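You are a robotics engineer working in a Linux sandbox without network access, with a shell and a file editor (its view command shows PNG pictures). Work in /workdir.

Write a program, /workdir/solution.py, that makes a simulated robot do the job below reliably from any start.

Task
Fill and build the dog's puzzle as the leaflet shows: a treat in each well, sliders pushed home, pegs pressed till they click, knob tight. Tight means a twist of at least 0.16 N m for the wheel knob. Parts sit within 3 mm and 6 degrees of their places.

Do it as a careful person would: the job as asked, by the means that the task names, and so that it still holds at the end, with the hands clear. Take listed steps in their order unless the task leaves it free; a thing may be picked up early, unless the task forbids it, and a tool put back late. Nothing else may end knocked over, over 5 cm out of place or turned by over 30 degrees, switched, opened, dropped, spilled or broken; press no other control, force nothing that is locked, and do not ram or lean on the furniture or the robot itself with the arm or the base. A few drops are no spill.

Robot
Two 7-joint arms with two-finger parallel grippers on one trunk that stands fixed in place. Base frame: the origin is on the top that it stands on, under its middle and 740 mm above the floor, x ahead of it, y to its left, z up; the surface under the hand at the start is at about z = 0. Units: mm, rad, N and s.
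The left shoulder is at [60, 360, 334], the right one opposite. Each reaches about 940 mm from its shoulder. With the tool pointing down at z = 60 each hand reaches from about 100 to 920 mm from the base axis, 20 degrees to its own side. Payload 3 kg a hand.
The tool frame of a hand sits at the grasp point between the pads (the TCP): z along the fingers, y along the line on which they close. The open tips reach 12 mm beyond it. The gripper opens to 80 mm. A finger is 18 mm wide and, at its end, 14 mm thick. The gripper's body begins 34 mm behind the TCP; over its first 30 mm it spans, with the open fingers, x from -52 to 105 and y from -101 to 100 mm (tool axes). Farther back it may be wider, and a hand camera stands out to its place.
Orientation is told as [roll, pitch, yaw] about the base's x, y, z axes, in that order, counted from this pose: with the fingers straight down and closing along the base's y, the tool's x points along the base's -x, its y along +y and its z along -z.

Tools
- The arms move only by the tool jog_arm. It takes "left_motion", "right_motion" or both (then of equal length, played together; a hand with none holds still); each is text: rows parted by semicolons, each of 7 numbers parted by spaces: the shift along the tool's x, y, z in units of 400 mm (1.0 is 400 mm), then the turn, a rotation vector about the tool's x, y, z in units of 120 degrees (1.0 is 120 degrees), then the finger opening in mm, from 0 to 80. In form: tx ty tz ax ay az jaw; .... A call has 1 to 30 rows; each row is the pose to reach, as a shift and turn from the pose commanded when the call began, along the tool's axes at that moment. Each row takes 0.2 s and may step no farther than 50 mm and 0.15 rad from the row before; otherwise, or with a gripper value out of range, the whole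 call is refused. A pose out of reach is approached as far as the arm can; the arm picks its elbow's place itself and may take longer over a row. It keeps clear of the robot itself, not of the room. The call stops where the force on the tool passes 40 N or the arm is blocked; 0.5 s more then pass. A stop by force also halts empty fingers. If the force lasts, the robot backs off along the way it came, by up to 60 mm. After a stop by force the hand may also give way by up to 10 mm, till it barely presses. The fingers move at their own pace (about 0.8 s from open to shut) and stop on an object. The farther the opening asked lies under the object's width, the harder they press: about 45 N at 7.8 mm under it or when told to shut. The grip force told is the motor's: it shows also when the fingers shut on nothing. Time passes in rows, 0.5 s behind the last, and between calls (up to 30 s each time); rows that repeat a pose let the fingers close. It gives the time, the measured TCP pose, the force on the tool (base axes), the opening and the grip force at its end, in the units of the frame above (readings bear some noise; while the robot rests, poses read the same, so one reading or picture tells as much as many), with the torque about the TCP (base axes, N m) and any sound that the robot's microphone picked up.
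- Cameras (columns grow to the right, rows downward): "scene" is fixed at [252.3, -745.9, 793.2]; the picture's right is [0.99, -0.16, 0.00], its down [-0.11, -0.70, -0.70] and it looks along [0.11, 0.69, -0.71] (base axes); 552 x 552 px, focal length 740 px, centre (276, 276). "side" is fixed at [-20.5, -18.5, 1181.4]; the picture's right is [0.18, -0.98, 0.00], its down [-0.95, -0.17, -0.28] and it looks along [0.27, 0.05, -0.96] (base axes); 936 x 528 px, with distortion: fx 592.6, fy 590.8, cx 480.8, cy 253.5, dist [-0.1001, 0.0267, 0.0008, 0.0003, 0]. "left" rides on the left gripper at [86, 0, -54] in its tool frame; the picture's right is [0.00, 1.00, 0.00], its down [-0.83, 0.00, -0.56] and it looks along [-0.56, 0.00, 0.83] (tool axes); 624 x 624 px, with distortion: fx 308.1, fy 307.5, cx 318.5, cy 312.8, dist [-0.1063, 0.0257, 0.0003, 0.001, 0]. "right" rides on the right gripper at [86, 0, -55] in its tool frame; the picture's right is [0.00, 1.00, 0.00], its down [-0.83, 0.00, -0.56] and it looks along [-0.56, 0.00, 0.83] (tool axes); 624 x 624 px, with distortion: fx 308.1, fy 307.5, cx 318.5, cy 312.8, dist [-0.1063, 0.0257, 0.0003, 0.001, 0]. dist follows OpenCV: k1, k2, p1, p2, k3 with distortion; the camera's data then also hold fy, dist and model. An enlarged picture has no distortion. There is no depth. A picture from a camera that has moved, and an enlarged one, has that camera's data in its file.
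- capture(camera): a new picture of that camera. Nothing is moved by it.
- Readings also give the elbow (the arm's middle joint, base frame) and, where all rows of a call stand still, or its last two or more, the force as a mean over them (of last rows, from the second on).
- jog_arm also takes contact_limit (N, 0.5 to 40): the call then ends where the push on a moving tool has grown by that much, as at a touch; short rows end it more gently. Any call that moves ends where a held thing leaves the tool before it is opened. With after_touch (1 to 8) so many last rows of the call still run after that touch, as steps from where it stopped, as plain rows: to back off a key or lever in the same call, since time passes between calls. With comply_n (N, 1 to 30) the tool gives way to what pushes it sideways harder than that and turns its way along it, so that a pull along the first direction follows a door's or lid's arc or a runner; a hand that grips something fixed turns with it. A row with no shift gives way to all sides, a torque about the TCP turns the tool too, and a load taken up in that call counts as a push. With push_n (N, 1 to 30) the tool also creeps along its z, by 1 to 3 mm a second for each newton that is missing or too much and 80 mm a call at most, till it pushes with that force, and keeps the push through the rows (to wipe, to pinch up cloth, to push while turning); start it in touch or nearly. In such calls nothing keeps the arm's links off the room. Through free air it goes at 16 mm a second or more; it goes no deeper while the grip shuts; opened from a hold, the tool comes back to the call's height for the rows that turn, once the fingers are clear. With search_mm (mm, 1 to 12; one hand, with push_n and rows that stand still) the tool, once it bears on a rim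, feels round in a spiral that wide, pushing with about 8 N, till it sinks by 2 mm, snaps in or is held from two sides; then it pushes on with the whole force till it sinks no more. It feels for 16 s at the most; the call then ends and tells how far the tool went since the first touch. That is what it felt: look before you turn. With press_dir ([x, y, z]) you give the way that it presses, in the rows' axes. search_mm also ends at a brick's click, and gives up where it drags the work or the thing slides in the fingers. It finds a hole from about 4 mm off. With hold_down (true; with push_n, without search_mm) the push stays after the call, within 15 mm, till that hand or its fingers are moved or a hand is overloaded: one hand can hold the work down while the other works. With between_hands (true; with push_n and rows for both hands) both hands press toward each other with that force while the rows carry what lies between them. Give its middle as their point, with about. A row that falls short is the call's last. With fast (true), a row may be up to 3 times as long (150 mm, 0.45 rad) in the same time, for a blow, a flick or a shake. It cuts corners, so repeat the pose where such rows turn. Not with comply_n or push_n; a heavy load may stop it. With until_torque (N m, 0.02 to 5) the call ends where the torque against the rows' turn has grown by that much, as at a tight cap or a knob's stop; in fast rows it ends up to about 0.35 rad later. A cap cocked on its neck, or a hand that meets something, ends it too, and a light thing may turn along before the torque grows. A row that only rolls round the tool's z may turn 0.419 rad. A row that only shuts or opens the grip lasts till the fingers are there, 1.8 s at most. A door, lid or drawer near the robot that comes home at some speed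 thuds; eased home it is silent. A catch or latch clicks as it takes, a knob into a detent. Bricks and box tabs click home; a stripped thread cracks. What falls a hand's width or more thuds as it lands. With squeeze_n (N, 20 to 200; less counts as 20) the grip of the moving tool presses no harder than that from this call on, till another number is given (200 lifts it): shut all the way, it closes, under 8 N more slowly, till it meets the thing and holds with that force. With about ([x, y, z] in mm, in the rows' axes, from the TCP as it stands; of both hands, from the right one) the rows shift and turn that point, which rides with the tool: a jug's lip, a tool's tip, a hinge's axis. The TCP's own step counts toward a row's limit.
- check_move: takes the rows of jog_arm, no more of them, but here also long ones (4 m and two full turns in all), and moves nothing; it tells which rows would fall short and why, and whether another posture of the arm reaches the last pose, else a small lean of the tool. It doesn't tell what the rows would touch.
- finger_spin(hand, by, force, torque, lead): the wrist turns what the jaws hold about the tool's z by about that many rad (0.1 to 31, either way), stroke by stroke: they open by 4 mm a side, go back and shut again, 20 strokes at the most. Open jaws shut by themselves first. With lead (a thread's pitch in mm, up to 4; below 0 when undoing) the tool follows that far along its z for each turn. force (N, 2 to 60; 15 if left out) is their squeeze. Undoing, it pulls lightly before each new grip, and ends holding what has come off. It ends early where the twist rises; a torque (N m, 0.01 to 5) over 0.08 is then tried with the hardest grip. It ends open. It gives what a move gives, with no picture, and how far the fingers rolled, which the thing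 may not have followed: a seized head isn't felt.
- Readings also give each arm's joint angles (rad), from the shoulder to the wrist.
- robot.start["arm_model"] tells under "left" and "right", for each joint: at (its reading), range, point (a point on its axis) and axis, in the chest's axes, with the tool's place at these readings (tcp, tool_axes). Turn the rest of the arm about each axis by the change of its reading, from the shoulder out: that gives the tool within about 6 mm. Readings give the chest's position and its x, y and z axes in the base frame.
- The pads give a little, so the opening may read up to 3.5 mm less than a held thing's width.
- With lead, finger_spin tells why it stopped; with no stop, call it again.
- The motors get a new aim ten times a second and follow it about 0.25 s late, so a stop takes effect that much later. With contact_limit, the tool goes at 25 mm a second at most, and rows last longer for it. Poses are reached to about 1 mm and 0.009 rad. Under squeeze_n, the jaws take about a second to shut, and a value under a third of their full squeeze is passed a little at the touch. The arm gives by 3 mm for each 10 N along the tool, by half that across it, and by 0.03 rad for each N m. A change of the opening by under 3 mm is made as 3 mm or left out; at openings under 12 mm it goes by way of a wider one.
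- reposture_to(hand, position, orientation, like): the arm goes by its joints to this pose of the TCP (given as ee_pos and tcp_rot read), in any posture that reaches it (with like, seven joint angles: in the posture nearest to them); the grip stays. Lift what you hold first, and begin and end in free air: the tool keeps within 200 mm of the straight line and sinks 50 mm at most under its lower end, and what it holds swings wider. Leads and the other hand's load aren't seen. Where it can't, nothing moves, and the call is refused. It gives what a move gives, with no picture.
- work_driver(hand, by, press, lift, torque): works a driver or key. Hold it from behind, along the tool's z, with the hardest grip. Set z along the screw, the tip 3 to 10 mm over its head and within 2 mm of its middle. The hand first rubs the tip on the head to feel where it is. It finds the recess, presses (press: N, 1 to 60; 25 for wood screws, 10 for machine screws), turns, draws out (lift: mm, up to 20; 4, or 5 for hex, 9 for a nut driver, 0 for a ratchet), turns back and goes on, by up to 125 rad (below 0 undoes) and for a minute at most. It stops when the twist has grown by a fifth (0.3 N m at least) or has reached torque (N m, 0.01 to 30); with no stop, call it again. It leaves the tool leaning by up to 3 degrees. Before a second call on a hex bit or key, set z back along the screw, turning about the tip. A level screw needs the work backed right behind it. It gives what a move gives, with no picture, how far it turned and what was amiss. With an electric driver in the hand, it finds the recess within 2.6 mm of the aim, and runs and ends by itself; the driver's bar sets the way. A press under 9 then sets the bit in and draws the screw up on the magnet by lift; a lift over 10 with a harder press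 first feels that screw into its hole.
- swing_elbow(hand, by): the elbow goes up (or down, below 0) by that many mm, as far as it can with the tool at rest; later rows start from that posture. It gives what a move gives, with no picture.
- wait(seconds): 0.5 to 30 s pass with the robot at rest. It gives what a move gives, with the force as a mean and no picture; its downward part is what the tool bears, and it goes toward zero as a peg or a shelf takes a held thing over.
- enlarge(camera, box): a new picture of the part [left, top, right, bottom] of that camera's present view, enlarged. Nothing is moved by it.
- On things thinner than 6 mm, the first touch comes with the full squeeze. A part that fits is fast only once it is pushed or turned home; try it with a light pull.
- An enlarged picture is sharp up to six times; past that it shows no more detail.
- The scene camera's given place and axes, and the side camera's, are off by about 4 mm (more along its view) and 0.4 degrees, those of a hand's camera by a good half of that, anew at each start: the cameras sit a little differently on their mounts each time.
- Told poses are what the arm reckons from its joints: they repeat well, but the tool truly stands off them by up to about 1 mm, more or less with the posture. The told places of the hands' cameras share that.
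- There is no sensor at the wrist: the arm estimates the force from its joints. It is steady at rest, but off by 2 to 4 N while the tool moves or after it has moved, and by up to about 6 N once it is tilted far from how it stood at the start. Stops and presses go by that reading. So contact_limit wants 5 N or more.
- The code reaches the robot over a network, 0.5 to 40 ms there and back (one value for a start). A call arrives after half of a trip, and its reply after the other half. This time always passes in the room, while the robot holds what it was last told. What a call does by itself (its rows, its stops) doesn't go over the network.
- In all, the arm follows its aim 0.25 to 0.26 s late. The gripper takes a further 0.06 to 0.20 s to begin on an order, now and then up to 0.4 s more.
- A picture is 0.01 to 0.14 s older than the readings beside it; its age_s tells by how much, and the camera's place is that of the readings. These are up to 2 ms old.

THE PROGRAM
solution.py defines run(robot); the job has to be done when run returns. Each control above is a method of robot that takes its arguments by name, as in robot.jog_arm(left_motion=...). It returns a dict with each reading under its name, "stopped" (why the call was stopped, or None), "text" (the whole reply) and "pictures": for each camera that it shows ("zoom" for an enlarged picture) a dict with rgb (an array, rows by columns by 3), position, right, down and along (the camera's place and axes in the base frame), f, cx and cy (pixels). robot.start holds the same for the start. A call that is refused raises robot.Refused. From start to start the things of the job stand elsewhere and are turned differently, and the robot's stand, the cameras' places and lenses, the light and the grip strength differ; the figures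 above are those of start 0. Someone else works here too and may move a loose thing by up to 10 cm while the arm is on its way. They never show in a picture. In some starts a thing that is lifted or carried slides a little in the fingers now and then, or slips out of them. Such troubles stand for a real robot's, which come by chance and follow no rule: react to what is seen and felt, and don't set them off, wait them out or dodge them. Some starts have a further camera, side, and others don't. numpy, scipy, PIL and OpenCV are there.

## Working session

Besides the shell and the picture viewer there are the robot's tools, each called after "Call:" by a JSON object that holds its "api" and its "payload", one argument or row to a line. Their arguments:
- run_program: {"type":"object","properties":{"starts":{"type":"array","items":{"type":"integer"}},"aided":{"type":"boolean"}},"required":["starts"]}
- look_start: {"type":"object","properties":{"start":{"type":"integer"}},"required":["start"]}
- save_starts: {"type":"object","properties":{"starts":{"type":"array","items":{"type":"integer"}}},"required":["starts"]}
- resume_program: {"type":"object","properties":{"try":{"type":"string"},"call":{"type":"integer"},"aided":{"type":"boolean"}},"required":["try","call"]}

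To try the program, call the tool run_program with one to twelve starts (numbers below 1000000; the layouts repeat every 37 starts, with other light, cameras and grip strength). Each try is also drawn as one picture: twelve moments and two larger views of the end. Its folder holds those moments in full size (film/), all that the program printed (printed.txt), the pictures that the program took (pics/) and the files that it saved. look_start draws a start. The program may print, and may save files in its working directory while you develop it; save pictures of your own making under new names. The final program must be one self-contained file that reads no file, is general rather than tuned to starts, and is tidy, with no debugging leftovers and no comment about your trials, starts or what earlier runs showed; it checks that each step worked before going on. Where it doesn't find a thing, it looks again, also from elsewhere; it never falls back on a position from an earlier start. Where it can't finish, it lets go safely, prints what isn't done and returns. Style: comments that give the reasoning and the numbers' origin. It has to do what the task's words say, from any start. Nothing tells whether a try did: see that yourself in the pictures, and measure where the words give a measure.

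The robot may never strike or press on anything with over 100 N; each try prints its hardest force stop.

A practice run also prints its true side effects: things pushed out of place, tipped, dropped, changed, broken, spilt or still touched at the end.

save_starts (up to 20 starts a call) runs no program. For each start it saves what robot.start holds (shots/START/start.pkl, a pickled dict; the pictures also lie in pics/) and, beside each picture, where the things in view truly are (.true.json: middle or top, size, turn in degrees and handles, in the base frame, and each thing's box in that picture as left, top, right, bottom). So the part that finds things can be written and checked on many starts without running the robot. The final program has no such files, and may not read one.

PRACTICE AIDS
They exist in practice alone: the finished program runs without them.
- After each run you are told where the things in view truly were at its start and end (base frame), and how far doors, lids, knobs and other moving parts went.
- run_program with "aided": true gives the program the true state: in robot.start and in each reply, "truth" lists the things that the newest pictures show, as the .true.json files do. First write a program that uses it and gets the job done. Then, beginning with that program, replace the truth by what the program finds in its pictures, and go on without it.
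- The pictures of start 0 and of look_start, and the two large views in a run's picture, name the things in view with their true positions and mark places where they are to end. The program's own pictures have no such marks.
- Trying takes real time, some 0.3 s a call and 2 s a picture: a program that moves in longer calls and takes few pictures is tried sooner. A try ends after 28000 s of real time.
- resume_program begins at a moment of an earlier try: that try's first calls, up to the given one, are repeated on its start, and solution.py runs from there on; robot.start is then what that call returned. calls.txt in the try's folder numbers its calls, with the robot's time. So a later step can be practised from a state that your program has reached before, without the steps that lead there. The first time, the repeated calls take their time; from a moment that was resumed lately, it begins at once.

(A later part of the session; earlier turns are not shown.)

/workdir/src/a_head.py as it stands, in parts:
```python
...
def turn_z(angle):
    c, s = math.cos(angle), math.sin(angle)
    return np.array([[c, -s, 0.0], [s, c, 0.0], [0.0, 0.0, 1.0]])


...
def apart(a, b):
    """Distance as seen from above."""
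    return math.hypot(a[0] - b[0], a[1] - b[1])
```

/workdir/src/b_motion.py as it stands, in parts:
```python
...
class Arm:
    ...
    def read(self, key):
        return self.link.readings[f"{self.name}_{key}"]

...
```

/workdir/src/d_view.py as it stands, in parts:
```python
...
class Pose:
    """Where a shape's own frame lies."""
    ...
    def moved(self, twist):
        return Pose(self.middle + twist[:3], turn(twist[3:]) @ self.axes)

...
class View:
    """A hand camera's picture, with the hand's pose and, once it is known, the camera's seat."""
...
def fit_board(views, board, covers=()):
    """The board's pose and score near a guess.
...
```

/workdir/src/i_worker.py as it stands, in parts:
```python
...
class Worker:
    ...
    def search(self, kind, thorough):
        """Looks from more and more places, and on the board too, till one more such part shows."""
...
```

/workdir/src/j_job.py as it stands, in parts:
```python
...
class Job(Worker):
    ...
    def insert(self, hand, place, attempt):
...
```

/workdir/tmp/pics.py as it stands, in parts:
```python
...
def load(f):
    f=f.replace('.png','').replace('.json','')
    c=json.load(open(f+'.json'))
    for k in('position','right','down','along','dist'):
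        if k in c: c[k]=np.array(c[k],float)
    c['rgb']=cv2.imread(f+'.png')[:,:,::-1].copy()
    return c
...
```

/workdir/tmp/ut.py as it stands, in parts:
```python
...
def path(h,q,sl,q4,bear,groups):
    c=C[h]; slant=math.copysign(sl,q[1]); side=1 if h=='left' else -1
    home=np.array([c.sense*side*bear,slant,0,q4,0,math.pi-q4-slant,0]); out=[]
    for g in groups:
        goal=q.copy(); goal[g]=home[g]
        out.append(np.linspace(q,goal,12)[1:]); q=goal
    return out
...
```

```bash
cd /workdir; cat src/b_motion.py
```

```text
# ---------------------------------------------------------------------------------------------
# The arms
# ---------------------------------------------------------------------------------------------

WRIST = 207.0  # from the TCP back to the wrist, by the arm model
OUT_OF_REACH = "out of reach"


class Chain:
    """One arm's kinematics, from robot.start["arm_model"], for many poses at a time."""

    def __init__(self, model, chest):
        self.at = np.array(model["at"])
        self.limits = np.array(model["range"])
        self.points = np.array(model["point"]) + chest
        self.axes = np.array([unit(axis) for axis in model["axis"]])
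        self.tcp = np.array(model["tcp"]) + chest
        self.tool = Rotation.from_matrix(np.array(model["tool_axes"]).T).as_matrix()
        self.shoulder = self.points[1]
        self.sense = np.sign(self.axes[0, 2])  # the two arms count their roll joints oppositely

    def forward(self, joints):
        """TCP, tool axes, and a point on and the direction of each joint's axis."""
        count = len(joints)
        spin, shift = np.tile(np.eye(3), (count, 1, 1)), np.zeros((count, 3))
        points, axes = np.zeros((count, 7, 3)), np.zeros((count, 7, 3))
        for i in range(7):
            points[:, i] = spin @ self.points[i] + shift
            axes[:, i] = spin @ self.axes[i]
            spin = spin @ turn(np.outer(joints[:, i] - self.at[i], self.axes[i]))
            shift = points[:, i] - spin @ self.points[i]
        return spin @ self.tcp + shift, spin @ self.tool, points, axes

    def solve(self, positions, axes):
        """Elbow-up joints for these poses, and how far they stay from the limits (rad).

        The third joint is held at 0, which keeps the elbow at its highest. A pose that is
        not reached gets a margin of -1.
        """
        positions, axes = np.reshape(positions, (-1, 3)), np.reshape(axes, (-1, 3, 3))
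        wrists = positions - WRIST * axes[:, :, 2]
        bearing = np.arctan2(wrists[:, 1] - self.shoulder[1], wrists[:, 0] - self.shoulder[0])
        yaws = np.arctan2(-axes[:, 0, 1], axes[:, 1, 1])
        middle = self.limits[6].mean()
        joints = np.tile([0.0, 0.2, 0.0, 2.2, 0.0, 0.8, 0.0], (len(positions), 1))
        joints[:, 0] = self.sense * bearing
        joints[:, 6] = wrap(self.sense * (bearing - yaws) - middle) + middle
        free = [0, 1, 3, 4, 5, 6]
        for _ in range(14):
            tcp, tool, points, lines = self.forward(joints)
            miss = np.hstack([(positions - tcp) / 300, rotvec_of(axes @ tool.transpose(0, 2, 1))])
            jacobian = np.concatenate([np.cross(lines, tcp[:, None] - points) / 300, lines], 2)
            jacobian = jacobian[:, free]
            normal = jacobian @ jacobian.transpose(0, 2, 1) + 1e-3 * np.eye(6)
            step = np.linalg.solve(normal, jacobian @ miss[:, :, None])[:, :, 0]
            joints[:, free] += step / np.maximum(1, np.abs(step).max(1) / 0.5)[:, None]
        margin = np.minimum(joints - self.limits[:, 0], self.limits[:, 1] - joints).min(1)
        # An elbow under 0.55 rad is close to stretched (0.47), where the arm turns sluggish.
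        margin = np.minimum(margin, joints[:, 3] - 0.55)
        return joints, np.where(np.linalg.norm(miss, axis=1) < 0.004, margin, -1.0)

    def crowding(self, joints):
        """How badly the wrist crowds the other arm's shoulder: 0 if clear, 1 where they may touch.

        The wrist's housing bulges out 85 mm along its axis and the shoulder's by as much. With
        their thickness they can meet at 200 mm, which check_move doesn't always foresee.
        """
        _, _, points, lines = self.forward(joints)
        wrist = np.stack([points[:, 6], *(points[:, 5] + out * lines[:, 5] for out in (-85, 85))])
        distance = np.linalg.norm(wrist[..., :2] - self.shoulder[:2] * [1, -1], axis=2).min(0)
        return np.interp(distance, (100, 190, 225), (2, 1, 0))

    def strain(self, joints):
        """How likely the robot is to balk at these postures: 0 for easy ones, about 1 for bad.

        The bounds are where check_move begins to object: the wrist close to the mast, bent
        across the forearm, or rolled far round while it reaches over to the other side, where
        the robot swings the elbow into the mast to spare the last joint.
        """
        tcp, _, points, _ = self.forward(joints)
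        arm = np.stack([points[:, [3, 5]].mean(1), points[:, 5], points[:, 6], tcp], 1)[..., :2]
        mast = np.linalg.norm(arm, axis=2).min(1)
        across = np.interp(joints[:, 0], (0.3, 0.8), (0, 1))
        return (np.interp(mast, (60, 130), (1, 0)) + self.crowding(joints)
                + np.interp(abs(joints[:, 4]), (1.0, 2.0), (0, 0.6))
                + np.interp(joints[:, 6], (-2.6, -1.9), (1, 0)) * across)


class Arm:
    """Moves one hand to poses in the base frame and keeps track of what it was told."""

    def __init__(self, link, name):
        self.link, self.name = link, name
        start = link.robot.start
        self.chain = Chain(start["arm_model"][name], np.array(start["chest position"]))
        self.jaw = float(np.clip(self.gap, 0, 80))
        self.aim, self.aim_axes = self.position, self.axes
        self.unsure = False

    def read(self, key):
        return self.link.readings[f"{self.name}_{key}"]

    @property
    def position(self):
        return np.array(self.read("ee_pos"), float)

    @property
    def axes(self):
        return Rotation.from_euler("xyz", self.read("tcp_rot")).as_matrix() @ FINGERS_DOWN

    @property
    def gap(self):
        return self.read("finger_gap")

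    @property
    def force(self):
        return np.array(self.read("contact_force"), float)

    @property
    def joints(self):
        return np.array(self.read("joint angles"), float)

    @property
    def twist(self):
        """How far the shoulder or the wrist is turned out of the posture that plans assume."""
        laid_back = -2 * self.joints[1] - 0.9  # the upper arm leans back by 0.6 rad at most
        return max(abs(self.joints[2]), abs(self.joints[4]) - 0.8, laid_back)

    def rows(self, poses):
        """The poses as text. check_move needs the turns to run on past half a turn, unwrapped."""
        lines, last = [], np.zeros(3)
        for position, axes, jaw in poses:
            shift = self.aim_axes.T @ (position - self.aim) / 400
            swing = rotvec_of(self.aim_axes.T @ axes)
            if np.linalg.norm(swing - last) > math.pi:
                swing -= 2 * math.pi * unit(swing)
            last = swing
            row = (*shift, *swing / math.radians(120), jaw)
            lines.append(" ".join(f"{value:.6f}" for value in row))
        return {f"{self.name}_motion": "; ".join(lines)}

    def track(self, share=1.0):
        """Rows count from the commanded pose, which isn't told: estimate it from readings."""
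        self.aim = self.aim + share * (self.position - self.aim)
        self.aim_axes = turn(share * rotvec_of(self.axes @ self.aim_axes.T)) @ self.aim_axes

    def call(self, tool, **arguments):
        """A tool that moves this hand by itself."""
        reply = self.link.call(tool, hand=self.name, **arguments)
        self.track()
        self.unsure = True
        return reply

    def play(self, poses, touching=False, **options):
        """Runs the poses as rows. The reply's "stopped" also tells if the arm fell short."""
        for first in range(0, len(poses), 30):
            part = poses[first:first + 30]
            reply = dict(self.link.call("jog_arm", **self.rows(part), **options))
            self.aim, self.aim_axes, self.jaw = part[-1]
            missed = (np.linalg.norm(self.position - self.aim) > 1.5
                      or angle_between(self.axes, self.aim_axes) > 0.03)
            if missed and OUT_OF_REACH in reply["text"]:
                reply["stopped"] = reply["stopped"] or OUT_OF_REACH
            if reply["stopped"] or "push_n" in options or "comply_n" in options:
                self.track()
                self.unsure = True
            elif not touching:
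                # In free air a reading scatters by about 0.4 mm round the commanded pose.
                strayed = np.linalg.norm(self.position - self.aim) > 1.2
                self.track(1.0 if self.unsure or strayed else 0.3)
                self.unsure = False
            if reply["stopped"]:
                break
        return reply

    def straight(self, position=None, axes=None, jaw=None, step=40.0, swing=0.14):
        """Poses along a straight line from the aim, in steps of at most step and swing."""
        position = self.aim if position is None else np.asarray(position, float)
        spin = np.zeros(3) if axes is None else rotvec_of(axes @ self.aim_axes.T)
        jaw = self.jaw if jaw is None else jaw
        shift = position - self.aim
        count = max(1, math.ceil(max(np.linalg.norm(shift) / step, np.linalg.norm(spin) / swing)))
        return [(self.aim + shift * k / count, turn(spin * k / count) @ self.aim_axes, jaw)
                for k in range(1, count + 1)]

    def go(self, position=None, axes=None, jaw=None, step=40.0, hold=0, **options):
        poses = self.straight(position, axes, jaw, step)
        return self.play(poses + poses[-1:] * hold, **options)

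    def polar(self, position, axes, joints):
        """A pose as the wrist's radius and bearing from the shoulder, height, roll and lean."""
        yaw, lean = yaw_and_lean(axes)
        away = position - WRIST * axes[:, 2] - self.chain.shoulder
        roll = -self.chain.sense * joints[6]  # roughly; it tells which way round the wrist is
        return np.array([math.hypot(away[0], away[1]), heading(away), position[2],
                         roll + wrap(yaw - heading(away) - roll), lean])

    def pose_at(self, polar):
        radius, bearing, height, roll, lean = polar
        axes = attitude(bearing + roll, lean)
        position = self.chain.shoulder + radius * level(bearing) + WRIST * axes[:, 2]
        position[2] = height
        return position, axes

    def corners(self, goal, height, inset):
        """The corners of a way to the goal: up, round the shoulder at this height, and down.

        Going round the shoulder keeps the wrist within its turn and the elbow from folding
        shut, which it does with the wrist nearer than about 320 mm. The inset (rad) swings the
        corners forward, away from the mast, and stands the tool upright between them.
        """
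        ends = [self.polar(self.aim, self.aim_axes, self.joints),
                self.polar(goal.middle, goal.axes, self.chain.solve(goal.middle, goal.axes)[0][0])]
        vias = [end.copy() for end in ends if height]
        for via in vias:
            via[0], via[2] = np.clip(via[0], 340, 770), max(via[2], height)
            if inset:
                via[1], via[4] = via[1] - np.clip(via[1], -inset, inset), 0
        return [ends[0], *vias, ends[1]]

    def route(self, corners, pace):
        """Poses through the corners; pace is the share of the longest fast rows."""
        poses = []
        if abs(self.aim_axes[2, 1]) > 0.03:  # the corners have the closing line level
            poses = [pose[:2] for pose in self.straight(*self.pose_at(corners[0]))]
        for a, b in zip(corners, corners[1:]):
            change = b - a
            angle = math.hypot(change[1] + change[3], change[4])
            swing = WRIST * math.hypot((change[1] + change[3]) * max(abs(a[4]), abs(b[4])),
                                       change[4])
            length = math.hypot(change[0], change[1] * max(a[0], b[0]), change[2]) + swing
            count = math.ceil(max(length / 150, angle / 0.45) / pace - 0.02)
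            poses += [self.pose_at(a + change * k / count) for k in range(1, count + 1)]
        return poses or [self.pose_at(corners[-1])]

    def falls_short(self, poses):
        """Whether check_move, which also knows the robot's own body, objects to these poses."""
        picks = np.unique(np.linspace(0, len(poses) - 1, 30).astype(int))
        reply = self.link.robot.check_move(**self.rows([poses[k] for k in picks]))
        return "fall short" in reply["text"]

    def raise_elbow(self):
        """The elbow drifts sideways over many moves; it is put back up before it gets far."""
        joints, margin = self.chain.solve(self.position, self.axes)
        if margin[0] > 0.03:
            elbows = self.chain.forward(np.array([joints[0], self.joints]))[2][:, 3]
            if np.linalg.norm(elbows[0] - elbows[1]) > 110:
                self.call("swing_elbow", by=float(elbows[0][2] - elbows[1][2]))

    def edge_toward(self, home, group, floor):
        """Turns a group of joints by one small step toward a posture. Tells whether they went."""
        start, change = self.joints, np.zeros(7)
        change[group] = (home - start)[group]
        if 0 not in group:  # to fold the elbow before the arm has come round would meet the mast
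            change[3] = min(change[3], 0)
        joints = start + change / max(1, abs(change).max() / 0.4)
        (position,), (axes,) = self.chain.forward(joints[None])[:2]
        if abs(change).max() < 0.15 or position[2] < min(floor, self.position[2] - 5):
            return False
        orientation = Rotation.from_matrix(axes @ FINGERS_DOWN).as_euler("xyz")
        with contextlib.suppress(self.link.robot.Refused):
            if self.call("reposture_to", position=position.tolist(),
                         orientation=orientation.tolist(), like=joints.tolist())["stopped"]:
                raise Trouble(f"the {self.name} arm met something while it untwisted")
        return abs(self.joints - start).max() > 0.1

    def untwist(self):
        """Goes by the joints into the elbow-up posture, high over the table and straight ahead.

        The robot refuses to change its posture by much at once, so this takes small steps: up
        if it can, else round, else with single joints. The upper arm keeps a slant, as its roll
        can't be steered while it stands upright. With the elbow at 1.8 rad the hand stays above
        the leaflet and within x = 800, short of the table's far edge.
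        """
        slant = math.copysign(0.25, self.joints[1])
        home = np.array([0, slant, 0, 1.8, 0, math.pi - 1.8 - slant, 0])
        groups = ([1, 3, 4, 5], [0, 2, 3], [3], [1], [2], [6])
        for _ in range(30):
            if not any(self.edge_toward(home, group, 290) for group in groups):
                return


class Link:
    """The robot, with its latest readings."""

    def __init__(self, robot):
        self.robot = robot
        self.readings = dict(robot.start)

    def call(self, tool, **arguments):
        reply = getattr(self.robot, tool)(**arguments)
        self.readings.update(reply)
        return reply
```

```bash
cd /workdir; cat > tmp/btrack.py <<'E'
import sys,glob,json,os,math,numpy as np,cv2
sys.path.insert(0,'/workdir'); import solution as S
d=sys.argv[1]; bx,by,a=map(float,sys.argv[2:5]); first=int(sys.argv[5]) if len(sys.argv)>5 else 0
C=np.array([[0,1,0],[-0.829,0,-0.559],[-0.559,0,0.829]]).T
board=S.Pose(np.array([bx,by,0.]),S.turn_z(math.radians(a)))
P=sorted(glob.glob(d+'/pics/*_left.png')+glob.glob(d+'/pics/*_right.png'),key=lambda p:int(os.path.basename(p).split('_')[0]))
for p in P:
    n=int(os.path.basename(p).split('_')[0])
    if n<first: continue
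    j=json.load(open(p[:-4]+'.json')); j['rgb']=cv2.imread(p)[...,::-1].copy()
    A=np.array([j[k] for k in('right','down','along')]).T@C.T
    tool=S.Pose(np.array(j['position'])-A@[86,0,-54],A)
    if S.apart(tool.middle,board.middle)>190 or tool.middle[2]>260: continue
    v=S.View(j,tool,50)
    best=max((S.fit_board([v],board.moved(np.r_[0,dy,0,0,0,0]),()) for dy in (0,6)),key=lambda r:r[1])
    b,s=best
    if s>0.4:
        board=b
    print(os.path.basename(p),np.round(b.middle,1),round(math.degrees(b.yaw),1),round(s,2),'tool',np.round(tool.middle))
E
python3 tmp/btrack.py runs/052_start1024 241 -53 0 230
```

```text
235_right.png [244.3 -54.2   0. ] 0.4 0.54 tool [241. -12. 113.]
242_right.png [243.9 -54.6   0. ] 0.5 0.58 tool [242. -13. 113.]
255_right.png [244.8 -54.8   0. ] 0.4 0.65 tool [241. -11. 127.]
261_right.png [244.6 -54.5   0. ] 0.4 0.55 tool [242. -12. 128.]
278_right.png [243.9 -55.2   0. ] 0.4 0.64 tool [242. -12. 147.]
288_right.png [243.9 -55.5   0. ] 0.3 0.6 tool [241. -12. 149.]
294_left.png [239.1 -54.9   0. ] -0.1 0.69 tool [245. -12. 140.]
311_left.png [238.7 -46.1   0. ] 0.2 0.73 tool [239.  -9. 144.]
343_left.png [237.9 -50.1   0. ] 0.1 0.75 tool [240. -47. 201.]
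344_left.png [237.6 -50.2   0. ] 0.1 0.74 tool [239. -48. 201.]
356_left.png [238.1 -49.9   0. ] 0.1 0.76 tool [120. -95. 114.]
363_left.png [238.1 -49.9   0. ] 0.1 0.77 tool [120. -93. 115.]
367_left.png [240.1 -50.3   0. ] 0.2 0.65 tool [ 122. -125.  121.]
374_left.png [240.1 -50.3   0. ] 0.2 0.62 tool [121. -18. 120.]
389_right.png [236.9 -49.1   0. ] 0.5 0.69 tool [360. -92. 115.]
395_right.png [236.9 -49.3   0. ] 0.4 0.66 tool [358. -92. 114.]
399_right.png [236.8 -48.9   0. ] 0.4 0.7 tool [ 360. -124.  118.]
406_right.png [237.3 -49.9   0. ] 0.5 0.66 tool [358. -15. 118.]
456_right.png [244.5 -44.6   0. ] 0.5 0.89 tool [132. -57. 119.]
486_left.png [238.1 -50.3   0. ] 0.3 0.64 tool [119. -55. 136.]
490_left.png [238.3 -50.2   0. ] 0.2 0.56 tool [119. -54. 135.]
499_left.png [238.3 -50.4   0. ] 0.2 0.6 tool [116. -54. 133.]
532_right.png [236.  -50.4   0. ] 0.9 0.48 tool [368. -53. 116.]
540_right.png [236.1 -51.5   0. ] 0.8 0.46 tool [366. -54. 116.]
544_right.png [239.6 -52.4   0. ] 0.0 0.56 tool [359. -55. 132.]
552_right.png [239.5 -52.1   0. ] 0.0 0.59 tool [358. -58. 132.]
567_left.png [239.1 -51.3   0. ] -0.0 0.56 tool [ 189. -115.  128.]
576_left.png [238.5 -49.7   0. ] -0.6 0.55 tool [ 189. -116.  124.]
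584_left.png [238.4 -46.7   0. ] -1.3 0.6 tool [ 187. -111.  125.]
596_left.png [239.6 -47.    0. ] -1.3 0.53 tool [ 237. -110.  123.]
603_left.png [239.  -45.5   0. ] -1.7 0.53 tool [ 237. -107.  123.]
615_left.png [237.9 -44.9   0. ] -1.6 0.49 tool [ 296. -111.  125.]
621_left.png [237.5 -45.1   0. ] -1.6 0.53 tool [ 295. -112.  123.]
623_left.png [237.7 -45.2   0. ] -1.6 0.52 tool [ 295. -112.  123.]
630_right.png [238.5 -42.8   0. ] -2.4 0.4 tool [240.  32. 121.]
635_left.png [236.7 -44.    0. ] -1.9 0.49 tool [239.  29. 133.]
637_left.png [236.6 -43.9   0. ] -1.8 0.5 tool [240.  29. 133.]
639_left.png [236.5 -44.2   0. ] -1.9 0.48 tool [240.  29. 133.]
643_left.png [239.1 -45.1   0. ] -1.7 0.57 tool [120. -11. 121.]
649_left.png [239.3 -45.    0. ] -1.8 0.55 tool [122. -10. 121.]
653_left.png [240.  -43.9   0. ] -1.8 0.59 tool [358.  16. 140.]
657_left.png [237.8 -45.2   0. ] -1.8 0.55 tool [123. -49. 133.]
661_left.png [238.8 -44.9   0. ] -1.8 0.57 tool [354. -57. 133.]
663_left.png [238.9 -45.    0. ] -1.8 0.56 tool [354. -57. 133.]
665_left.png [238.9 -44.9   0. ] -1.8 0.56 tool [354. -57. 133.]
667_left.png [238.9 -44.9   0. ] -1.8 0.56 tool [354. -57. 133.]
```

```bash
cd /workdir; cat src/c_shapes.py; sed -n 1,100p src/g_scene.py; cat dev/wrap.py dev/t_treats.py dev/build.sh
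```

```text
# ---------------------------------------------------------------------------------------------
# Shapes. The sizes are measured in enlarged pictures, against the table top at z = 0.
# ---------------------------------------------------------------------------------------------

ANGLES = np.arange(96) * 2 * math.pi / 96
RADIAL = np.stack([np.cos(ANGLES), np.sin(ANGLES), 0 * ANGLES], 1)


def oblong(half_x, half_y, corner):
    """A rectangle with rounded corners, as its radius at each of the ANGLES."""
    low, high = np.zeros(len(ANGLES)), np.full(len(ANGLES), half_x + half_y)
    for _ in range(20):
        radius = (low + high) / 2
        over = np.abs(radius[:, None] * RADIAL[:, :2]) - [half_x - corner, half_y - corner]
        outside = np.linalg.norm(np.maximum(over, 0), axis=1) > corner
        low, high = np.where(outside, low, radius), np.where(outside, radius, high)
    return low


def octagon(half_x, half_y, cut):
    """A rectangle with its corners cut off, as its radius at each of the ANGLES."""
    x, y = np.abs(RADIAL[:, :2]).T
    return 1 / np.max([x / half_x, y / half_y, (x + y) / (half_x + half_y - cut)], 0)


def circle(x, y, z, radius):
    """An edge on a level face, as points and tangents."""
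    radial = RADIAL[::3]
    return np.array([x, y, z]) + radius * radial, np.cross(UP, radial)


def segment(start, end):
    start, end = np.array(start, float), np.array(end, float)
    shares = np.linspace(0.05, 0.95, max(3, int(np.linalg.norm(end - start) / 6)))[:, None]
    return start + shares * (end - start), np.tile(unit(end - start), (len(shares), 1))


class Shape:
    """A solid stacked from level outlines (radius, height), with marks on its upper faces.

    Its own frame has z along its axis and the origin at half its height, or else at its foot.
    """

    def __init__(self, outlines, marks=(), window=None, centred=True):
        self.radii = np.array([np.broadcast_to(radius, ANGLES.shape) for radius, _ in outlines])
        heights = np.array([height for _, height in outlines], float)
        self.height, self.radius = heights[-1], self.radii.max()
        origin = self.height / 2 * centred * UP
        self.levels = heights - origin[2]
        self.rings = self.radii[:, :, None] * RADIAL + self.levels[:, None, None] * UP
        self.hull = self.rings.reshape(-1, 3)
        self.slices = [self.rings[k:k + 2].reshape(-1, 3) for k in np.flatnonzero(np.diff(heights))]
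        self.window = None if window is None else window[0] - origin
        around = np.roll(self.rings, -1, 1) - self.rings
        around /= np.linalg.norm(around, axis=2, keepdims=True)
        upward = self.rings[1:] - self.rings[:-1]
        faces = np.cross(around[:-1] + around[1:], upward)
        faces /= np.linalg.norm(faces, axis=2, keepdims=True)
        lids = np.tile(UP, (1, len(ANGLES), 1))
        stack = np.concatenate([-lids, faces, lids])
        middles = (self.rings + np.roll(self.rings, -1, 1)) / 2
        # Each edge point: place, tangent, the normals of the faces that meet there, and
        # whether it shows from any side (a crease or a mark) or only as part of the outline.
        edges = [(middles[k, ::2], around[k, ::2], stack[k, ::2], stack[k + 1, ::2], True)
                 for k in range(len(outlines))]
        for k, face in enumerate(faces):
            count = int((self.levels[k + 1] - self.levels[k]) / 1.5)
            for share in (np.arange(count) + 0.5) / max(count, 1):
                edges.append((self.rings[k] + share * upward[k], upward[k], face,
                              np.roll(face, 1, 0), False))
        for points, tangents in [*marks, *([window] if window else [])]:
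            top = np.tile(UP, (len(points), 1))
            edges.append((points - origin, tangents, top, top, True))
        self.points, self.tangents, self.left, self.right = (
            np.concatenate([edge[k] for edge in edges]) for k in range(4))
        self.tangents /= np.linalg.norm(self.tangents, axis=1, keepdims=True)
        self.sharp = np.concatenate([np.full(len(edge[0]), edge[4]) for edge in edges])

    def contains(self, points):
        """Whether the points lie at least 0.4 mm deep in the solid."""
        z = points[..., 2]
        row = np.interp(z + 0.4, self.levels + 1e-6 * np.arange(len(self.levels)),
                        np.arange(len(self.levels)))
        column = np.arctan2(points[..., 1], points[..., 0]) % (2 * math.pi) / ANGLES[1]
        radius = ndimage.map_coordinates(self.radii, [row, column], order=1, mode="nearest")
        return (self.levels[0] + 0.4 < z) & (z < self.levels[-1] - 0.4) & (
            np.hypot(points[..., 0], points[..., 1]) < radius - 0.4)

    def edges(self, eye):
        """The edge points that an eye (own frame) sees, and their tangents."""
        sight = eye - self.points
        left, right = (np.einsum("ij,ij->i", face, sight) > 0 for face in (self.left, self.right))
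        chosen = np.flatnonzero((left != right) | (self.sharp & left))
        sight = sight[chosen] / np.linalg.norm(sight[chosen], axis=1, keepdims=True)
        steps = np.linspace(1.5, 1.3 * self.height, 10)[:, None, None]
        chosen = chosen[~self.contains(self.points[chosen] + steps * sight).any(0)]
        return self.points[chosen], self.tangents[chosen]


BOARD_TOP = 31.0
WELL_FLOOR = 8.5
POST = (0.0, 40.0)
POST_TOP = 75.0
CONE_WELLS = {"red": (-54.0, -64.0), "yellow": (0.0, -64.0), "blue": (54.0, -64.0)}
WHEEL_WELLS = [(0.0, 71.0), (-26.8, 24.5), (26.8, 24.5)]
CHANNELS = (-118.0, 118.0)  # x of the sliders' channels, which run along the board's y
SLIDER_HOME, PEG_HOLE = 62.0, -8.0  # y in a channel
WELLS = WHEEL_WELLS + [(x, SLIDER_HOME) for x in CHANNELS] + list(CONE_WELLS.values())
WINDOW = 34.0  # from the wheel's middle to its window's, along the wheel's y


def board_marks():
    marks = [circle(x, y, BOARD_TOP - 0.8, 15) for x, y in WELLS]
    for x, y in CONE_WELLS.values():
        marks += [circle(x, y, BOARD_TOP, radius) for radius in (19.3, 23.5)]
    for x in CHANNELS:
        marks.append(circle(x, PEG_HOLE, BOARD_TOP - 0.8, 4.8))
        for side in (-1, 1):
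            marks += [segment((x + side * off, -91, 37.5), (x + side * off, 4, 37.5))
                      for off in (20.6, 26)]
            marks += [segment((x + side * off, 5, 40.6), (x + side * off, 88, 40.6))
                      for off in (15.3, 26)]
    return marks


BOARD = Shape([(oblong(155, 105, 14), 0), (oblong(155, 105, 14), BOARD_TOP - 0.6),
               (oblong(154.5, 104.5, 13.5), BOARD_TOP)], board_marks(), centred=False)
TREAT = Shape([(9, 0), (11, 2), (11, 13), (9, 15)], [circle(0, 0, 15, 5)])
TREAT_TOP = WELL_FLOOR + TREAT.height  # in its well
WHEEL = Shape([(51, 0), (51, 5.4), (15, 5.4), (15, 20.7), (14, 21.9)],
              [circle(0, 0, 21.9, 5.2)], window=circle(0, WINDOW, 5, 12.1))
COLLAR = Shape([(11, 0), (12, 1), (12, 8), (11, 9)], [circle(0, 0, 9, 5.4)])
KNOB = Shape([(15.3, 0), (16.8, 2.2), (16.8, 15.8), (15.3, 18)])
KNOB_DOME = 4.0  # on top of that; it shows no edges
KNOB_PITCH = 1.25
SLIDER = Shape([(octagon(20, 22, 3.4), 0), (octagon(20, 22, 3.4), 5.4), (oblong(7, 13, 3), 5.4),
                (oblong(7, 13, 3), 24.6), (oblong(5.8, 11.8, 1.8), 26.3)])
PEG = Shape([(3.5, 0), (5, 2.2), (5, 12), (9, 12), (9, 29), (7, 32)])
CONE = Shape([(13.5, 0), (13.5, 7), (19, 7), (19, 10.6), (10.9, 25), (10.9, 38), (8, 41)])
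PAD = Shape([(oblong(110, 55, 1), 0), (oblong(110, 55, 1), 8.5)])
RACK = Shape([(oblong(60, 14, 1), 0), (oblong(60, 14, 1), 20)])


# ---------------------------------------------------------------------------------------------
# The table, seen from above
# ---------------------------------------------------------------------------------------------

CELL = 3.0
CORNER = np.array([-90.0, -930.0])  # the maps cover all that the arms can reach
MAP = np.stack(np.broadcast_arrays(np.arange(CORNER[0], 930, CELL)[:, None],
                                   np.arange(CORNER[1], 930, CELL), 0.0), -1)


def from_above(view, height, hidden=()):
    """A view's materials on the map, as if all lay at this height; 0 where it doesn't see."""
    labels = view.labels.copy()
    for body in hidden:
        view.cover(labels, body, 0)
    points = MAP + height * UP
    labels = cv2.remap(labels, view.project(points).astype(np.float32), None, cv2.INTER_NEAREST)
    away = points - view.camera.middle
    return labels * (np.hypot(away[..., 0], away[..., 1]) < -2 * away[..., 2])  # up to 63 degrees


def stencil(half_x, half_y=None, yaw=0.0):
    """A filter for a disc or an oblong: the mean inside, less that in a 12 mm rim round it."""
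    count = math.ceil((math.hypot(half_x, half_y or 0) + 15) / CELL)
    x, y = np.mgrid[-count:count + 1, -count:count + 1] * CELL
    if half_y is None:
        outside = np.hypot(x, y) - half_x
    else:
        c, s = math.cos(yaw), math.sin(yaw)
        outside = np.maximum(abs(c * x + s * y) - half_x, abs(c * y - s * x) - half_y)
    inner, rim = outside <= 0, (outside > 3) & (outside <= 15)
    return (inner / inner.sum() - rim / rim.sum()).astype(np.float32)


def best_oblong(image, half_x, half_y, yaws):
    """The score, place and yaw of the oblong that stands out most in a map."""
    best = (-1.0, None, None)
    for yaw in yaws:
        scores = cv2.filter2D(image.astype(np.float32), -1, stencil(half_x, half_y, yaw),
                              borderType=cv2.BORDER_CONSTANT)
        cell = np.unravel_index(scores.argmax(), scores.shape)
        if scores[cell] > best[0]:
            best = (scores[cell], MAP[cell], yaw)
    return best


def merged(views, height, materials, hidden=()):
    """On the map, 1 where the views see these materials and -1 where any of them sees wood.

    Wood wins, since a tall thing hides a different stretch of it from each viewpoint.
    """
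    maps = np.array([from_above(view, height, hidden) for view in views])
    return np.where(made_of(maps, "wood").any(0), -1, made_of(maps, *materials).any(0))


def drum(x, y, radius, top):
    return np.vstack([circle(x, y, z, radius)[0] for z in (0, top)])


TALL = 250.0  # whatever reaches this height counts as endless
# The robot's own parts that stand on the table: the mast's foot, plate and pole, and each
# arm's column with its base plate.
MAST_PLATE = box((-115, 73), (-26, 26), (87, 109))  # it overhangs the table
ROBOT_BODIES = [drum(0, 0, 54, 60), drum(0, 0, 46, 90), MAST_PLATE,
                box((-90, 22), (-24, 24), (0, TALL)),
                *(drum(60, y, 84, TALL) for y in (-360, 360)),
                *(box((-90, 60), (y - 105, y + 105), (0, 110)) for y in (-360, 360))]


def board_bodies():
    bodies = [BOARD.hull, drum(*POST, 4.5, POST_TOP)]
    for x in CHANNELS:
        bodies.append(box((x - 26, x + 26), (84, 89), (0, 40.6)))
        for side in (-1, 1):
            bodies += [box((x + side * 20.6, x + side * 26), (-91, 5), (0, 37.5)),
                       box((x + side * 15.3, x + side * 26), (4, 89), (0, 40.6))]
    return bodies


BOARD_BODIES = board_bodies()


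class Scene:
    """What is known of the things on the table."""

    def __init__(self):
        self.table = None  # on the map
        self.wall = None  # a body: a wall may stand right behind the table's far edge
        self.board = None  # a Pose with its origin on the table top
        self.pad = self.rack = None
        self.leaflet = []
        self.loose = []
        self.placed = {}  # the name of a place -> the Thing there, in the board's frame

    def placed_things(self, without=()):
        return [thing.carried_by(self.board) for thing in self.placed.values()
                if thing not in without]

    def board_bodies(self, without=()):
        return [self.board.to_base(body) for body in BOARD_BODIES] + [


# ======================= development wrapper =======================
import sys, pickle, time, traceback
_N=[0]; _K={}
def _t(): return _K['link'].readings['clock']
def _r(x,n=1): return np.round(np.asarray(x,float),n).tolist()
def _ps(p): return f"{_r(p.middle)} yaw {math.degrees(p.yaw):.1f} tilt {math.degrees(p.tilt):.0f} dir {math.degrees(heading(p.axes[:,2])):.0f}"
def _tool(p):
    y,l=yaw_and_lean(p.axes); return f"{_r(p.middle)} yaw {math.degrees(y):.0f} lean {math.degrees(l):.0f}"
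def _log(*a): print(f"[{_t():6.1f}]",*[(_ps(x) if isinstance(x,Pose) else round(float(x),2) if isinstance(x,(float,np.floating)) else _r(x) if isinstance(x,np.ndarray) else _short(x) if isinstance(x,str) else x) for x in a])
def _short(t):
    return ' | '.join(l for l in t.split('\n') if not l.startswith(('left_','right_','chest','clock')) and 'joints allow' not in l)[:300]
def _truth(name,near):
    key={'treat':'treat','wheel':'window wheel'}.get(name,name)
    T=sorted([t for t in _K['link'].readings.get('truth') or [] if key in t['name']],key=lambda t:apart(t['centre'],near))[:1]
    return [(t['centre'],t['yaw'],t['tilt']) for t in T]
_li=Link.__init__
def _linit(s,robot): _li(s,robot); _K['link']=s
Link.__init__=_linit
_lc=Link.call
def _lcall(s,tool,**a):
    r=_lc(s,tool,**a); _K['calls']=_K.get('calls',0)+1
    if tool not in('capture','enlarge'):
        t=_short(r['text']); t=' | '.join(p for p in t.split(' | ') if not p.startswith('stops so far'))
        h=a.get('hand') or ('left' if 'left_motion' in a else 'right')
        if t or tool!='jog_arm' or r[h+'_contact_force'][2]>8: _log('      call',tool,h,{k:v for k,v in a.items() if 'motion' not in k and k not in('like','hand')},t,'at',r[h+'_ee_pos'],'F',r[h+'_contact_force'],'q3',r[h+'_joint angles'][2])
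    return r
Link.call=_lcall
def _fs(s,poses):
    picks = np.unique(np.linspace(0, len(poses) - 1, 30).astype(int))
    t=s.link.robot.check_move(**s.rows([poses[k] for k in picks]))['text']
    if 'fall short' in t: _log('      check',s.name,len(picks),t.replace(' (1 is at the shoulder)',''))
    return 'fall short' in t
Arm.falls_short=_fs
_hd=Hand.developed
def _dev(s,p):
    v=_hd(s,p); _N[0]+=1; v.n=_N[0]
    if SAVE:
        d={k:x for k,x in p.items() if k!='rgb'}; L=s.link.readings
        d.update(ee=L[s.name+'_ee_pos'],rot=L[s.name+'_tcp_rot'],gap=s.gap,seat=s.seat,wood=s.wood,hand=s.name,jpg=cv2.imencode('.jpg',p['rgb'][...,::-1],[1,95])[1])
        pickle.dump(d,open(f'v{_N[0]:03d}.pkl','wb'))
    return v
Hand.developed=_dev
_loc=locate
def locate(view,kind,guess,floors,least,known=None):
    t0=time.process_time(); t=_loc(view,kind,guess,floors,least,known)
    _log('   locate',f'v{view.n}',kind.name,np.asarray(guess),'->',*((t.pose,_ft([view],kind.shape,t.pose,shifts(0.01*X_AXIS),())[1],overlap(t.outline(view),patch_near(view,kind,guess)),_truth(kind.name,t.pose.middle)) if t else (None,)),f'{time.process_time()-t0:.1f}s')
    _K.setdefault('loc',[]).append((view.n,kind.name,np.asarray(guess),floors,(known.middle,known.axes) if known else None,(t.pose.middle,t.pose.axes) if t else None))
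    pickle.dump(_K['loc'],open('loc.pkl','wb'))
    return t
_fb=Scene.fit_board
def _fitb(s,views,board,covers=()):
    b,sc=_fb(s,views,board,covers); _log('   board',[v.n for v in views],b.middle[:2],math.degrees(b.yaw),'score',sc,'moved',(b.middle-board.middle)[:2],_truth('board',b.middle)); return b,sc
Scene.fit_board=_fitb
_ft=fit
def fit(*a,**k):
    r=_ft(*a,**k); _K['score']=r[1]; _K['pose']=r[0]; _K.setdefault('scores',[]).append(round(r[1],2)); return r
def _wrap(cls,name,before=None,after=None):
    f=getattr(cls,name)
    def g(s,*a,**k):
        x=before(s,*a,**k) if before else None
        r=f(s,*a,**k)
        if after: after(s,r,x,*a,**k)
        return r
    setattr(cls,name,g)
_wrap(Worker,'see_load',lambda s,h,v:(_K.update(scores=[]),h.load.pose)[1],lambda s,r,x,h,v:_log('   load',f'v{_N[0]}',h.load.pose.middle,'change',h.load.pose.middle-x.middle,np.degrees(rotvec_of(h.load.pose.axes@x.axes.T)),'score',_K['scores'],'base',h.carried.pose,_truth(h.load.kind.name,h.position)))
_wrap(Worker,'approach',None,lambda s,r,x,st,*a:_log('  approach',st.hand.name,_tool(st.tool),'hover',st.hover,'cost',st.cost,'ok' if r else 'REFUSED','q',_r(st.hand.joints)))
_wrap(Worker,'lower',None,lambda s,r,x,st,c:_log('  lower',st.hand.name,'err',st.hand.position-st.tool.middle,'F',st.hand.read('contact_force')))
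_wrap(Arm,'untwist',lambda s:_log('  untwist',s.name,_r(s.joints)),lambda s,r,x:_log('  untwisted',_r(s.joints)))
_wrap(Worker,'search',lambda s,k,thorough:_log('  search',k.name,thorough))
_wrap(Worker,'set_down',lambda s,*a:_log('  set_down'))
_wrap(Worker,'grip',None,lambda s,r,x,p,t:_log('  grip',t.kind.name,'gap',p.grip.hand.gap,'load',p.grip.hand.load.pose.middle,'' if p.square else 'RESCUE'))
_cs=camera_seat
def camera_seat(v):
    r=_cs(v); _log('seat',r,_K['score']); return r
_wrap(Job,'fill',lambda s,p,a:_log('====',p.name,'attempt',a,'call',_K.get('calls')))
_pl=Planner.plan
def _plan(s,thing,goal,direct_only=False):
    t0=time.process_time(); r=_pl(s,thing,goal,direct_only)
    if not direct_only: _log('  plan',thing.kind.name,thing.pose,'->',r and (round(r.cost,2),r.grip.hand.name,r.stop and (_r(r.stop.foot),r.stop.tilt,r.stop.heading)),f'{time.process_time()-t0:.1f}s')
    return r
Planner.plan=_plan
def _insp(s,r,x,place,h,v,c):
    nm=place.kind.name; B=s.scene.board
    _log('  inspect',f'v{v.n}',place.name,'->',r,*((_K['score'],_K['pose'].seen_from(B)) if nm!='treat' else ()),[(_r(B.to_own(np.array(t[0]))),round(t[1]-math.degrees(B.yaw),1),t[2]) for t in _truth(nm,B.to_base(place.home))])
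_wrap(Job,'inspect',None,_insp)
def _dump(s,name='scene.pkl'):
    S=s.scene; P=lambda p:p and (p.middle,p.axes)
    pickle.dump(dict(table=np.packbits(S.table),board=P(S.board),pad=P(S.pad),rack=P(S.rack),leaflet=S.leaflet,loose=[(t.kind.name,P(t.pose)) for t in S.loose],placed={k:(t.kind.name,P(t.pose)) for k,t in S.placed.items()},seats=[h.seat for h in s.hands],woods=[h.wood for h in s.hands]),open(name,'wb'))
_wrap(Worker,'get_bearings',None,lambda s,r,x,*a:(_dump(s),_log('missing',{k.name:s.scene.missing(k) for k in KINDS.values() if s.scene.missing(k)})))
_wrap(Job,'fill',lambda s,p,a:_dump(s,f"scene_{p.name.replace(' ','_')}.pkl"))
_run=run
def run(robot):
    out=sys.stdout; sys.stdout=open('log.txt','w',buffering=1)
    try: MAIN(robot)
    except Exception: traceback.print_exc(file=sys.stdout); traceback.print_exc(file=out)
    _log('end')
    sys.stdout=out
    print(''.join(l for l in open('log.txt') if not l.startswith('['))[-1200:],'t',_t())
SAVE=True; MAIN=_run
def _offs(s,r,x,p,a):
    T=_K['link'].readings.get('truth') or []
    B=[t for t in T if t['name']=='puzzle board']
    if not B: return _log('  OFFS no board')
    B=B[0]; R=turn_z(math.radians(B['yaw'])); out=[None]*8
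    for t in T:
        if 'treat' in t['name'] and t['centre'][2]>12:
            q=R.T@(np.array(t['centre'])-B['centre'])
            for i,w in enumerate(WELLS):
                if apart(q,w)<8: out[i]=_r(q[:2]-w)
    _log('  OFFS',p.name,B['centre'][:2],B['yaw'],out)
_wrap(Job,'fill',None,_offs)
_br=Worker.bring
def _bring(s,hand,g,on_board):
    p=_br(s,hand,g,on_board)
    if on_board and hand.load.kind.shape is not TREAT:
        foot=hand.load.carried_by(p.tool).foot; _K['zero']=p.tool.middle[2]-foot+g().foot[2]
        _log('  PUT',hand.load.kind.name,'raised',foot-g().foot[2],'zero',_K['zero'],'lean',math.degrees(yaw_and_lean(p.tool.axes)[1]))
    return p
Worker.bring=_bring
#!/bin/bash
# build.sh [extra files]: with arguments a development build, without the final one
cd /workdir; cat src/[a-z]_*.py "$@" > solution.py; python3 -m py_compile solution.py && awk 'length>100{print FILENAME": "FNR": "length}' src/*.py
```

```bash
cd /workdir; python3 - <<'E'
import cv2,numpy as np
def row(d,names):
    out=[]
    for n in names:
        im=cv2.imread(f'runs/{d}/pics/{n}.png'); im=cv2.resize(im,(380,380),interpolation=cv2.INTER_AREA)
        cv2.putText(im,n,(8,24),0,0.7,(255,255,255),2); out.append(im)
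    return np.hstack(out)
cv2.imwrite('tmp/v.png',np.vstack([row('052_start1024',['560_zoom','568_zoom','577_zoom','585_zoom']),row('052_start1024',['589_zoom','597_zoom','604_zoom','616_zoom'])]))
E
awk 'NR>=515' runs/052_start1024/calls.txt | tr '\n' ';'
```

```text
515 649.0 s jog_arm;516 651.2 s jog_arm;517 652.1 s jog_arm;518 653.0 s jog_arm;519 653.1 s check_move;520 654.8 s jog_arm;521 654.8 s capture;522 654.8 s enlarge;523 656.3 s jog_arm;524 657.7 s jog_arm;525 662.9 s jog_arm;526 664.1 s jog_arm;527 665.4 s swing_elbow;528 665.5 s check_move;529 666.2 s jog_arm;530 666.2 s capture;531 666.3 s enlarge;532 667.5 s jog_arm;533 668.9 s jog_arm;534 674.0 s jog_arm;535 675.8 s jog_arm;536 676.7 s jog_arm;537 676.7 s capture;538 676.8 s enlarge;539 677.3 s check_move;540 679.1 s jog_arm;541 679.1 s capture;542 679.2 s enlarge;543 680.7 s jog_arm;544 682.2 s jog_arm;545 683.1 s jog_arm;546 684.0 s jog_arm;547 684.1 s check_move;548 685.6 s jog_arm;549 685.6 s capture;550 685.7 s enlarge;551 686.9 s jog_arm;552 688.1 s jog_arm;553 693.2 s jog_arm;554 695.1 s jog_arm;555 696.0 s jog_arm;556 696.0 s capture;557 696.1 s enlarge;558 696.5 s check_move;559 699.4 s jog_arm;560 699.4 s capture;561 699.5 s enlarge;562 701.3 s jog_arm;563 702.8 s jog_arm;564 703.7 s jog_arm;565 704.6 s jog_arm;566 704.6 s check_move;567 705.9 s jog_arm;568 705.9 s capture;569 706.0 s enlarge;570 707.5 s jog_arm;571 708.5 s jog_arm;572 709.9 s jog_arm;573 710.8 s jog_arm;574 710.8 s capture;575 710.9 s enlarge;576 711.0 s capture;577 711.2 s check_move;578 715.6 s jog_arm;579 717.3 s swing_elbow;580 717.3 s check_move;581 720.5 s jog_arm;582 720.6 s capture;583 720.8 s check_move;584 724.1 s jog_arm;585 724.1 s check_move;586 726.9 s jog_arm;587 727.0 s capture;588 727.1 s enlarge;589 727.2 s capture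;590 727.3 s enlarge;591 727.4 s capture;592 727.5 s enlarge;593 727.7 s check_move;594 729.9 s jog_arm;595 729.9 s capture;596 731.2 s jog_arm;597 732.5 s jog_arm;598 734.8 s jog_arm;599 735.5 s jog_arm;600 736.4 s jog_arm;601 736.4 s capture;602 736.6 s enlarge;603 736.8 s check_move;604 738.8 s jog_arm;605 738.9 s capture;606 739.0 s enlarge;607 739.2 s check_move;608 741.4 s jog_arm;609 741.5 s capture;610 741.6 s enlarge;611 741.8 s check_move;612 743.6 s jog_arm;613 743.7 s capture;614 743.8 s enlarge;615 743.9 s capture;616 744.0 s enlarge;617 744.0 s capture;618 744.1 s enlarge;619 744.2 s capture;620 744.3 s enlarge;621 745.9 s jog_arm;622 745.9 s check_move;623 749.0 s jog_arm;
```

View /workdir/tmp/v.png

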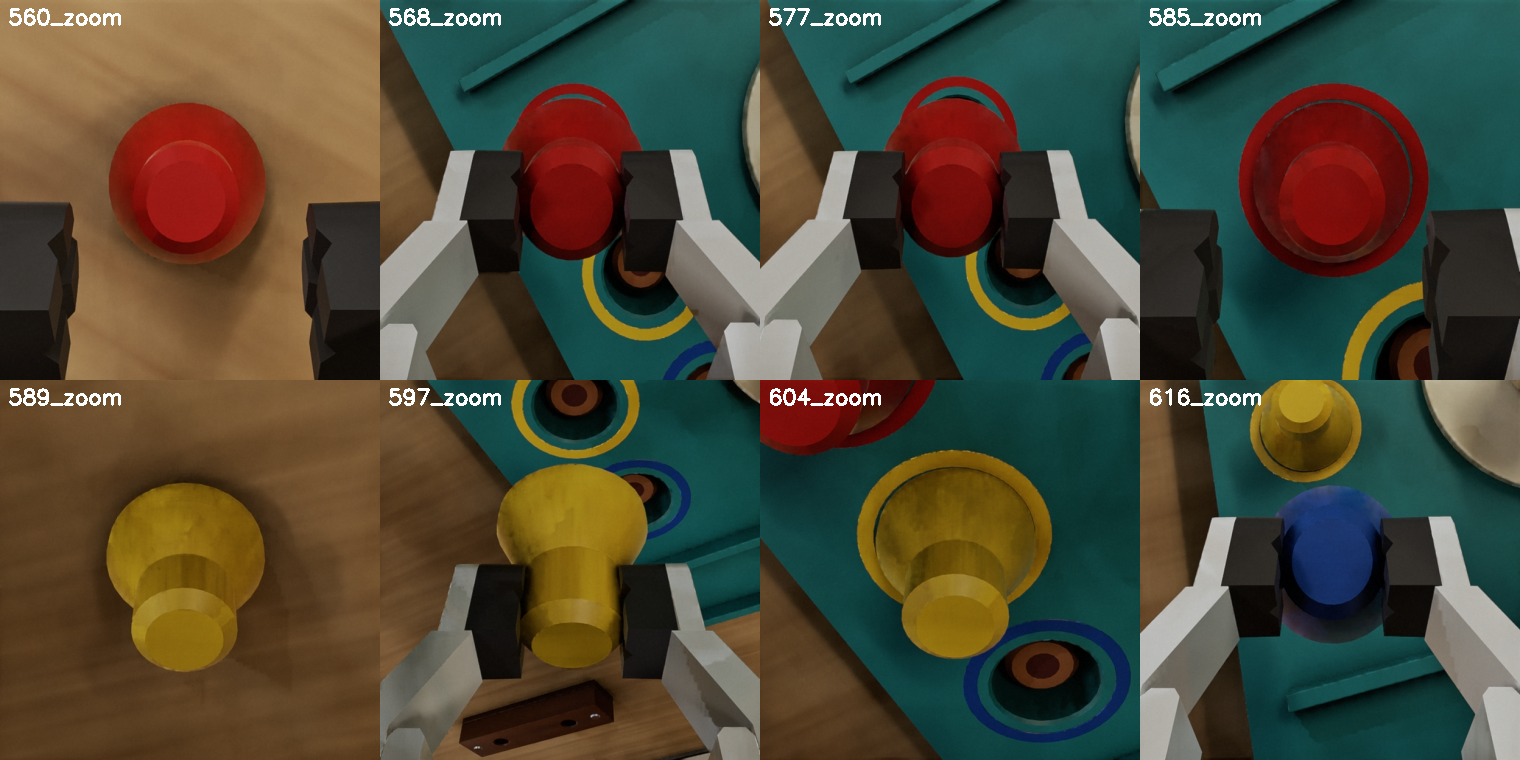

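```bash
cd /workdir; ls runs | awk -F_ '{print $1}' | uniq -c | tail -15; for f in runs/04[4-9]_*/log.txt runs/050_*/log.txt; do python3 - $f <<'E'
import sys,re
L=open(sys.argv[1]).read().split('\n'); cur=None; out=[]
put=False
for i,l in enumerate(L):
    m=re.search(r'==== (.*) attempt (\d+)',l)
    if m: cur=m.group(1); put=False
    if cur and 'cone' in cur:
        if '  load ' in l: put=True; last=l
        if ' lower ' in l and put:
            put=False
            e=re.search(r'err (\[.*?\]) F (\[.*?\])',l)
            sp=any('search_mm' in x for x in L[i:i+3])
            out.append(f"{cur[0]} {eval(e.group(1))[2]:.1f}{'*' if sp else ''}")
print(sys.argv[1].split('/')[1],out)
E
done
```

```text
      8 038
      9 039
      1 040
      1 041
      8 042
      1 043
      8 044
      1 045
      6 046
      8 047
      3 048
      1 049
      6 050
      8 051
      8 052
044_start759 ['r 0.9', 'y 0.1', 'b 0.6']
044_start788 ['r 0.8', 'y 1.4', 'b 0.2']
044_start789 ['r -0.2', 'y -0.1', 'b 0.4']
044_start790 ['r 0.0', 'y 0.6', 'b 0.0']
044_start795 ['r 0.1', 'y 0.5', 'b 0.5']
044_start800 ['r 0.1', 'y 0.2', 'b 0.0']
044_start806 ['r -0.0', 'y -0.2', 'b 0.3']
044_start813 ['r 1.4', 'y 0.1', 'b 0.3']
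045_start789 []
048_start1001 ['r -0.0', 'y 0.2', 'b 0.4']
048_start1008 ['r -0.1', 'y 0.1', 'b 0.4']
048_start1012 ['r -0.1', 'y 0.3', 'b 0.5']
049_start1008 []
050_start1006 ['r 0.8', 'y 0.8', 'b 0.1']
050_start379 ['r -0.1', 'y 0.3', 'b -0.4']
050_start383 ['r 0.1', 'y -0.1', 'b -0.0']
050_start396 ['r -0.2', 'y 0.3', 'b -0.2']
050_start398 ['r -0.3', 'y -0.1', 'b -0.2']
050_start751 ['r 0.6', 'y 0.7', 'b 0.2']
```

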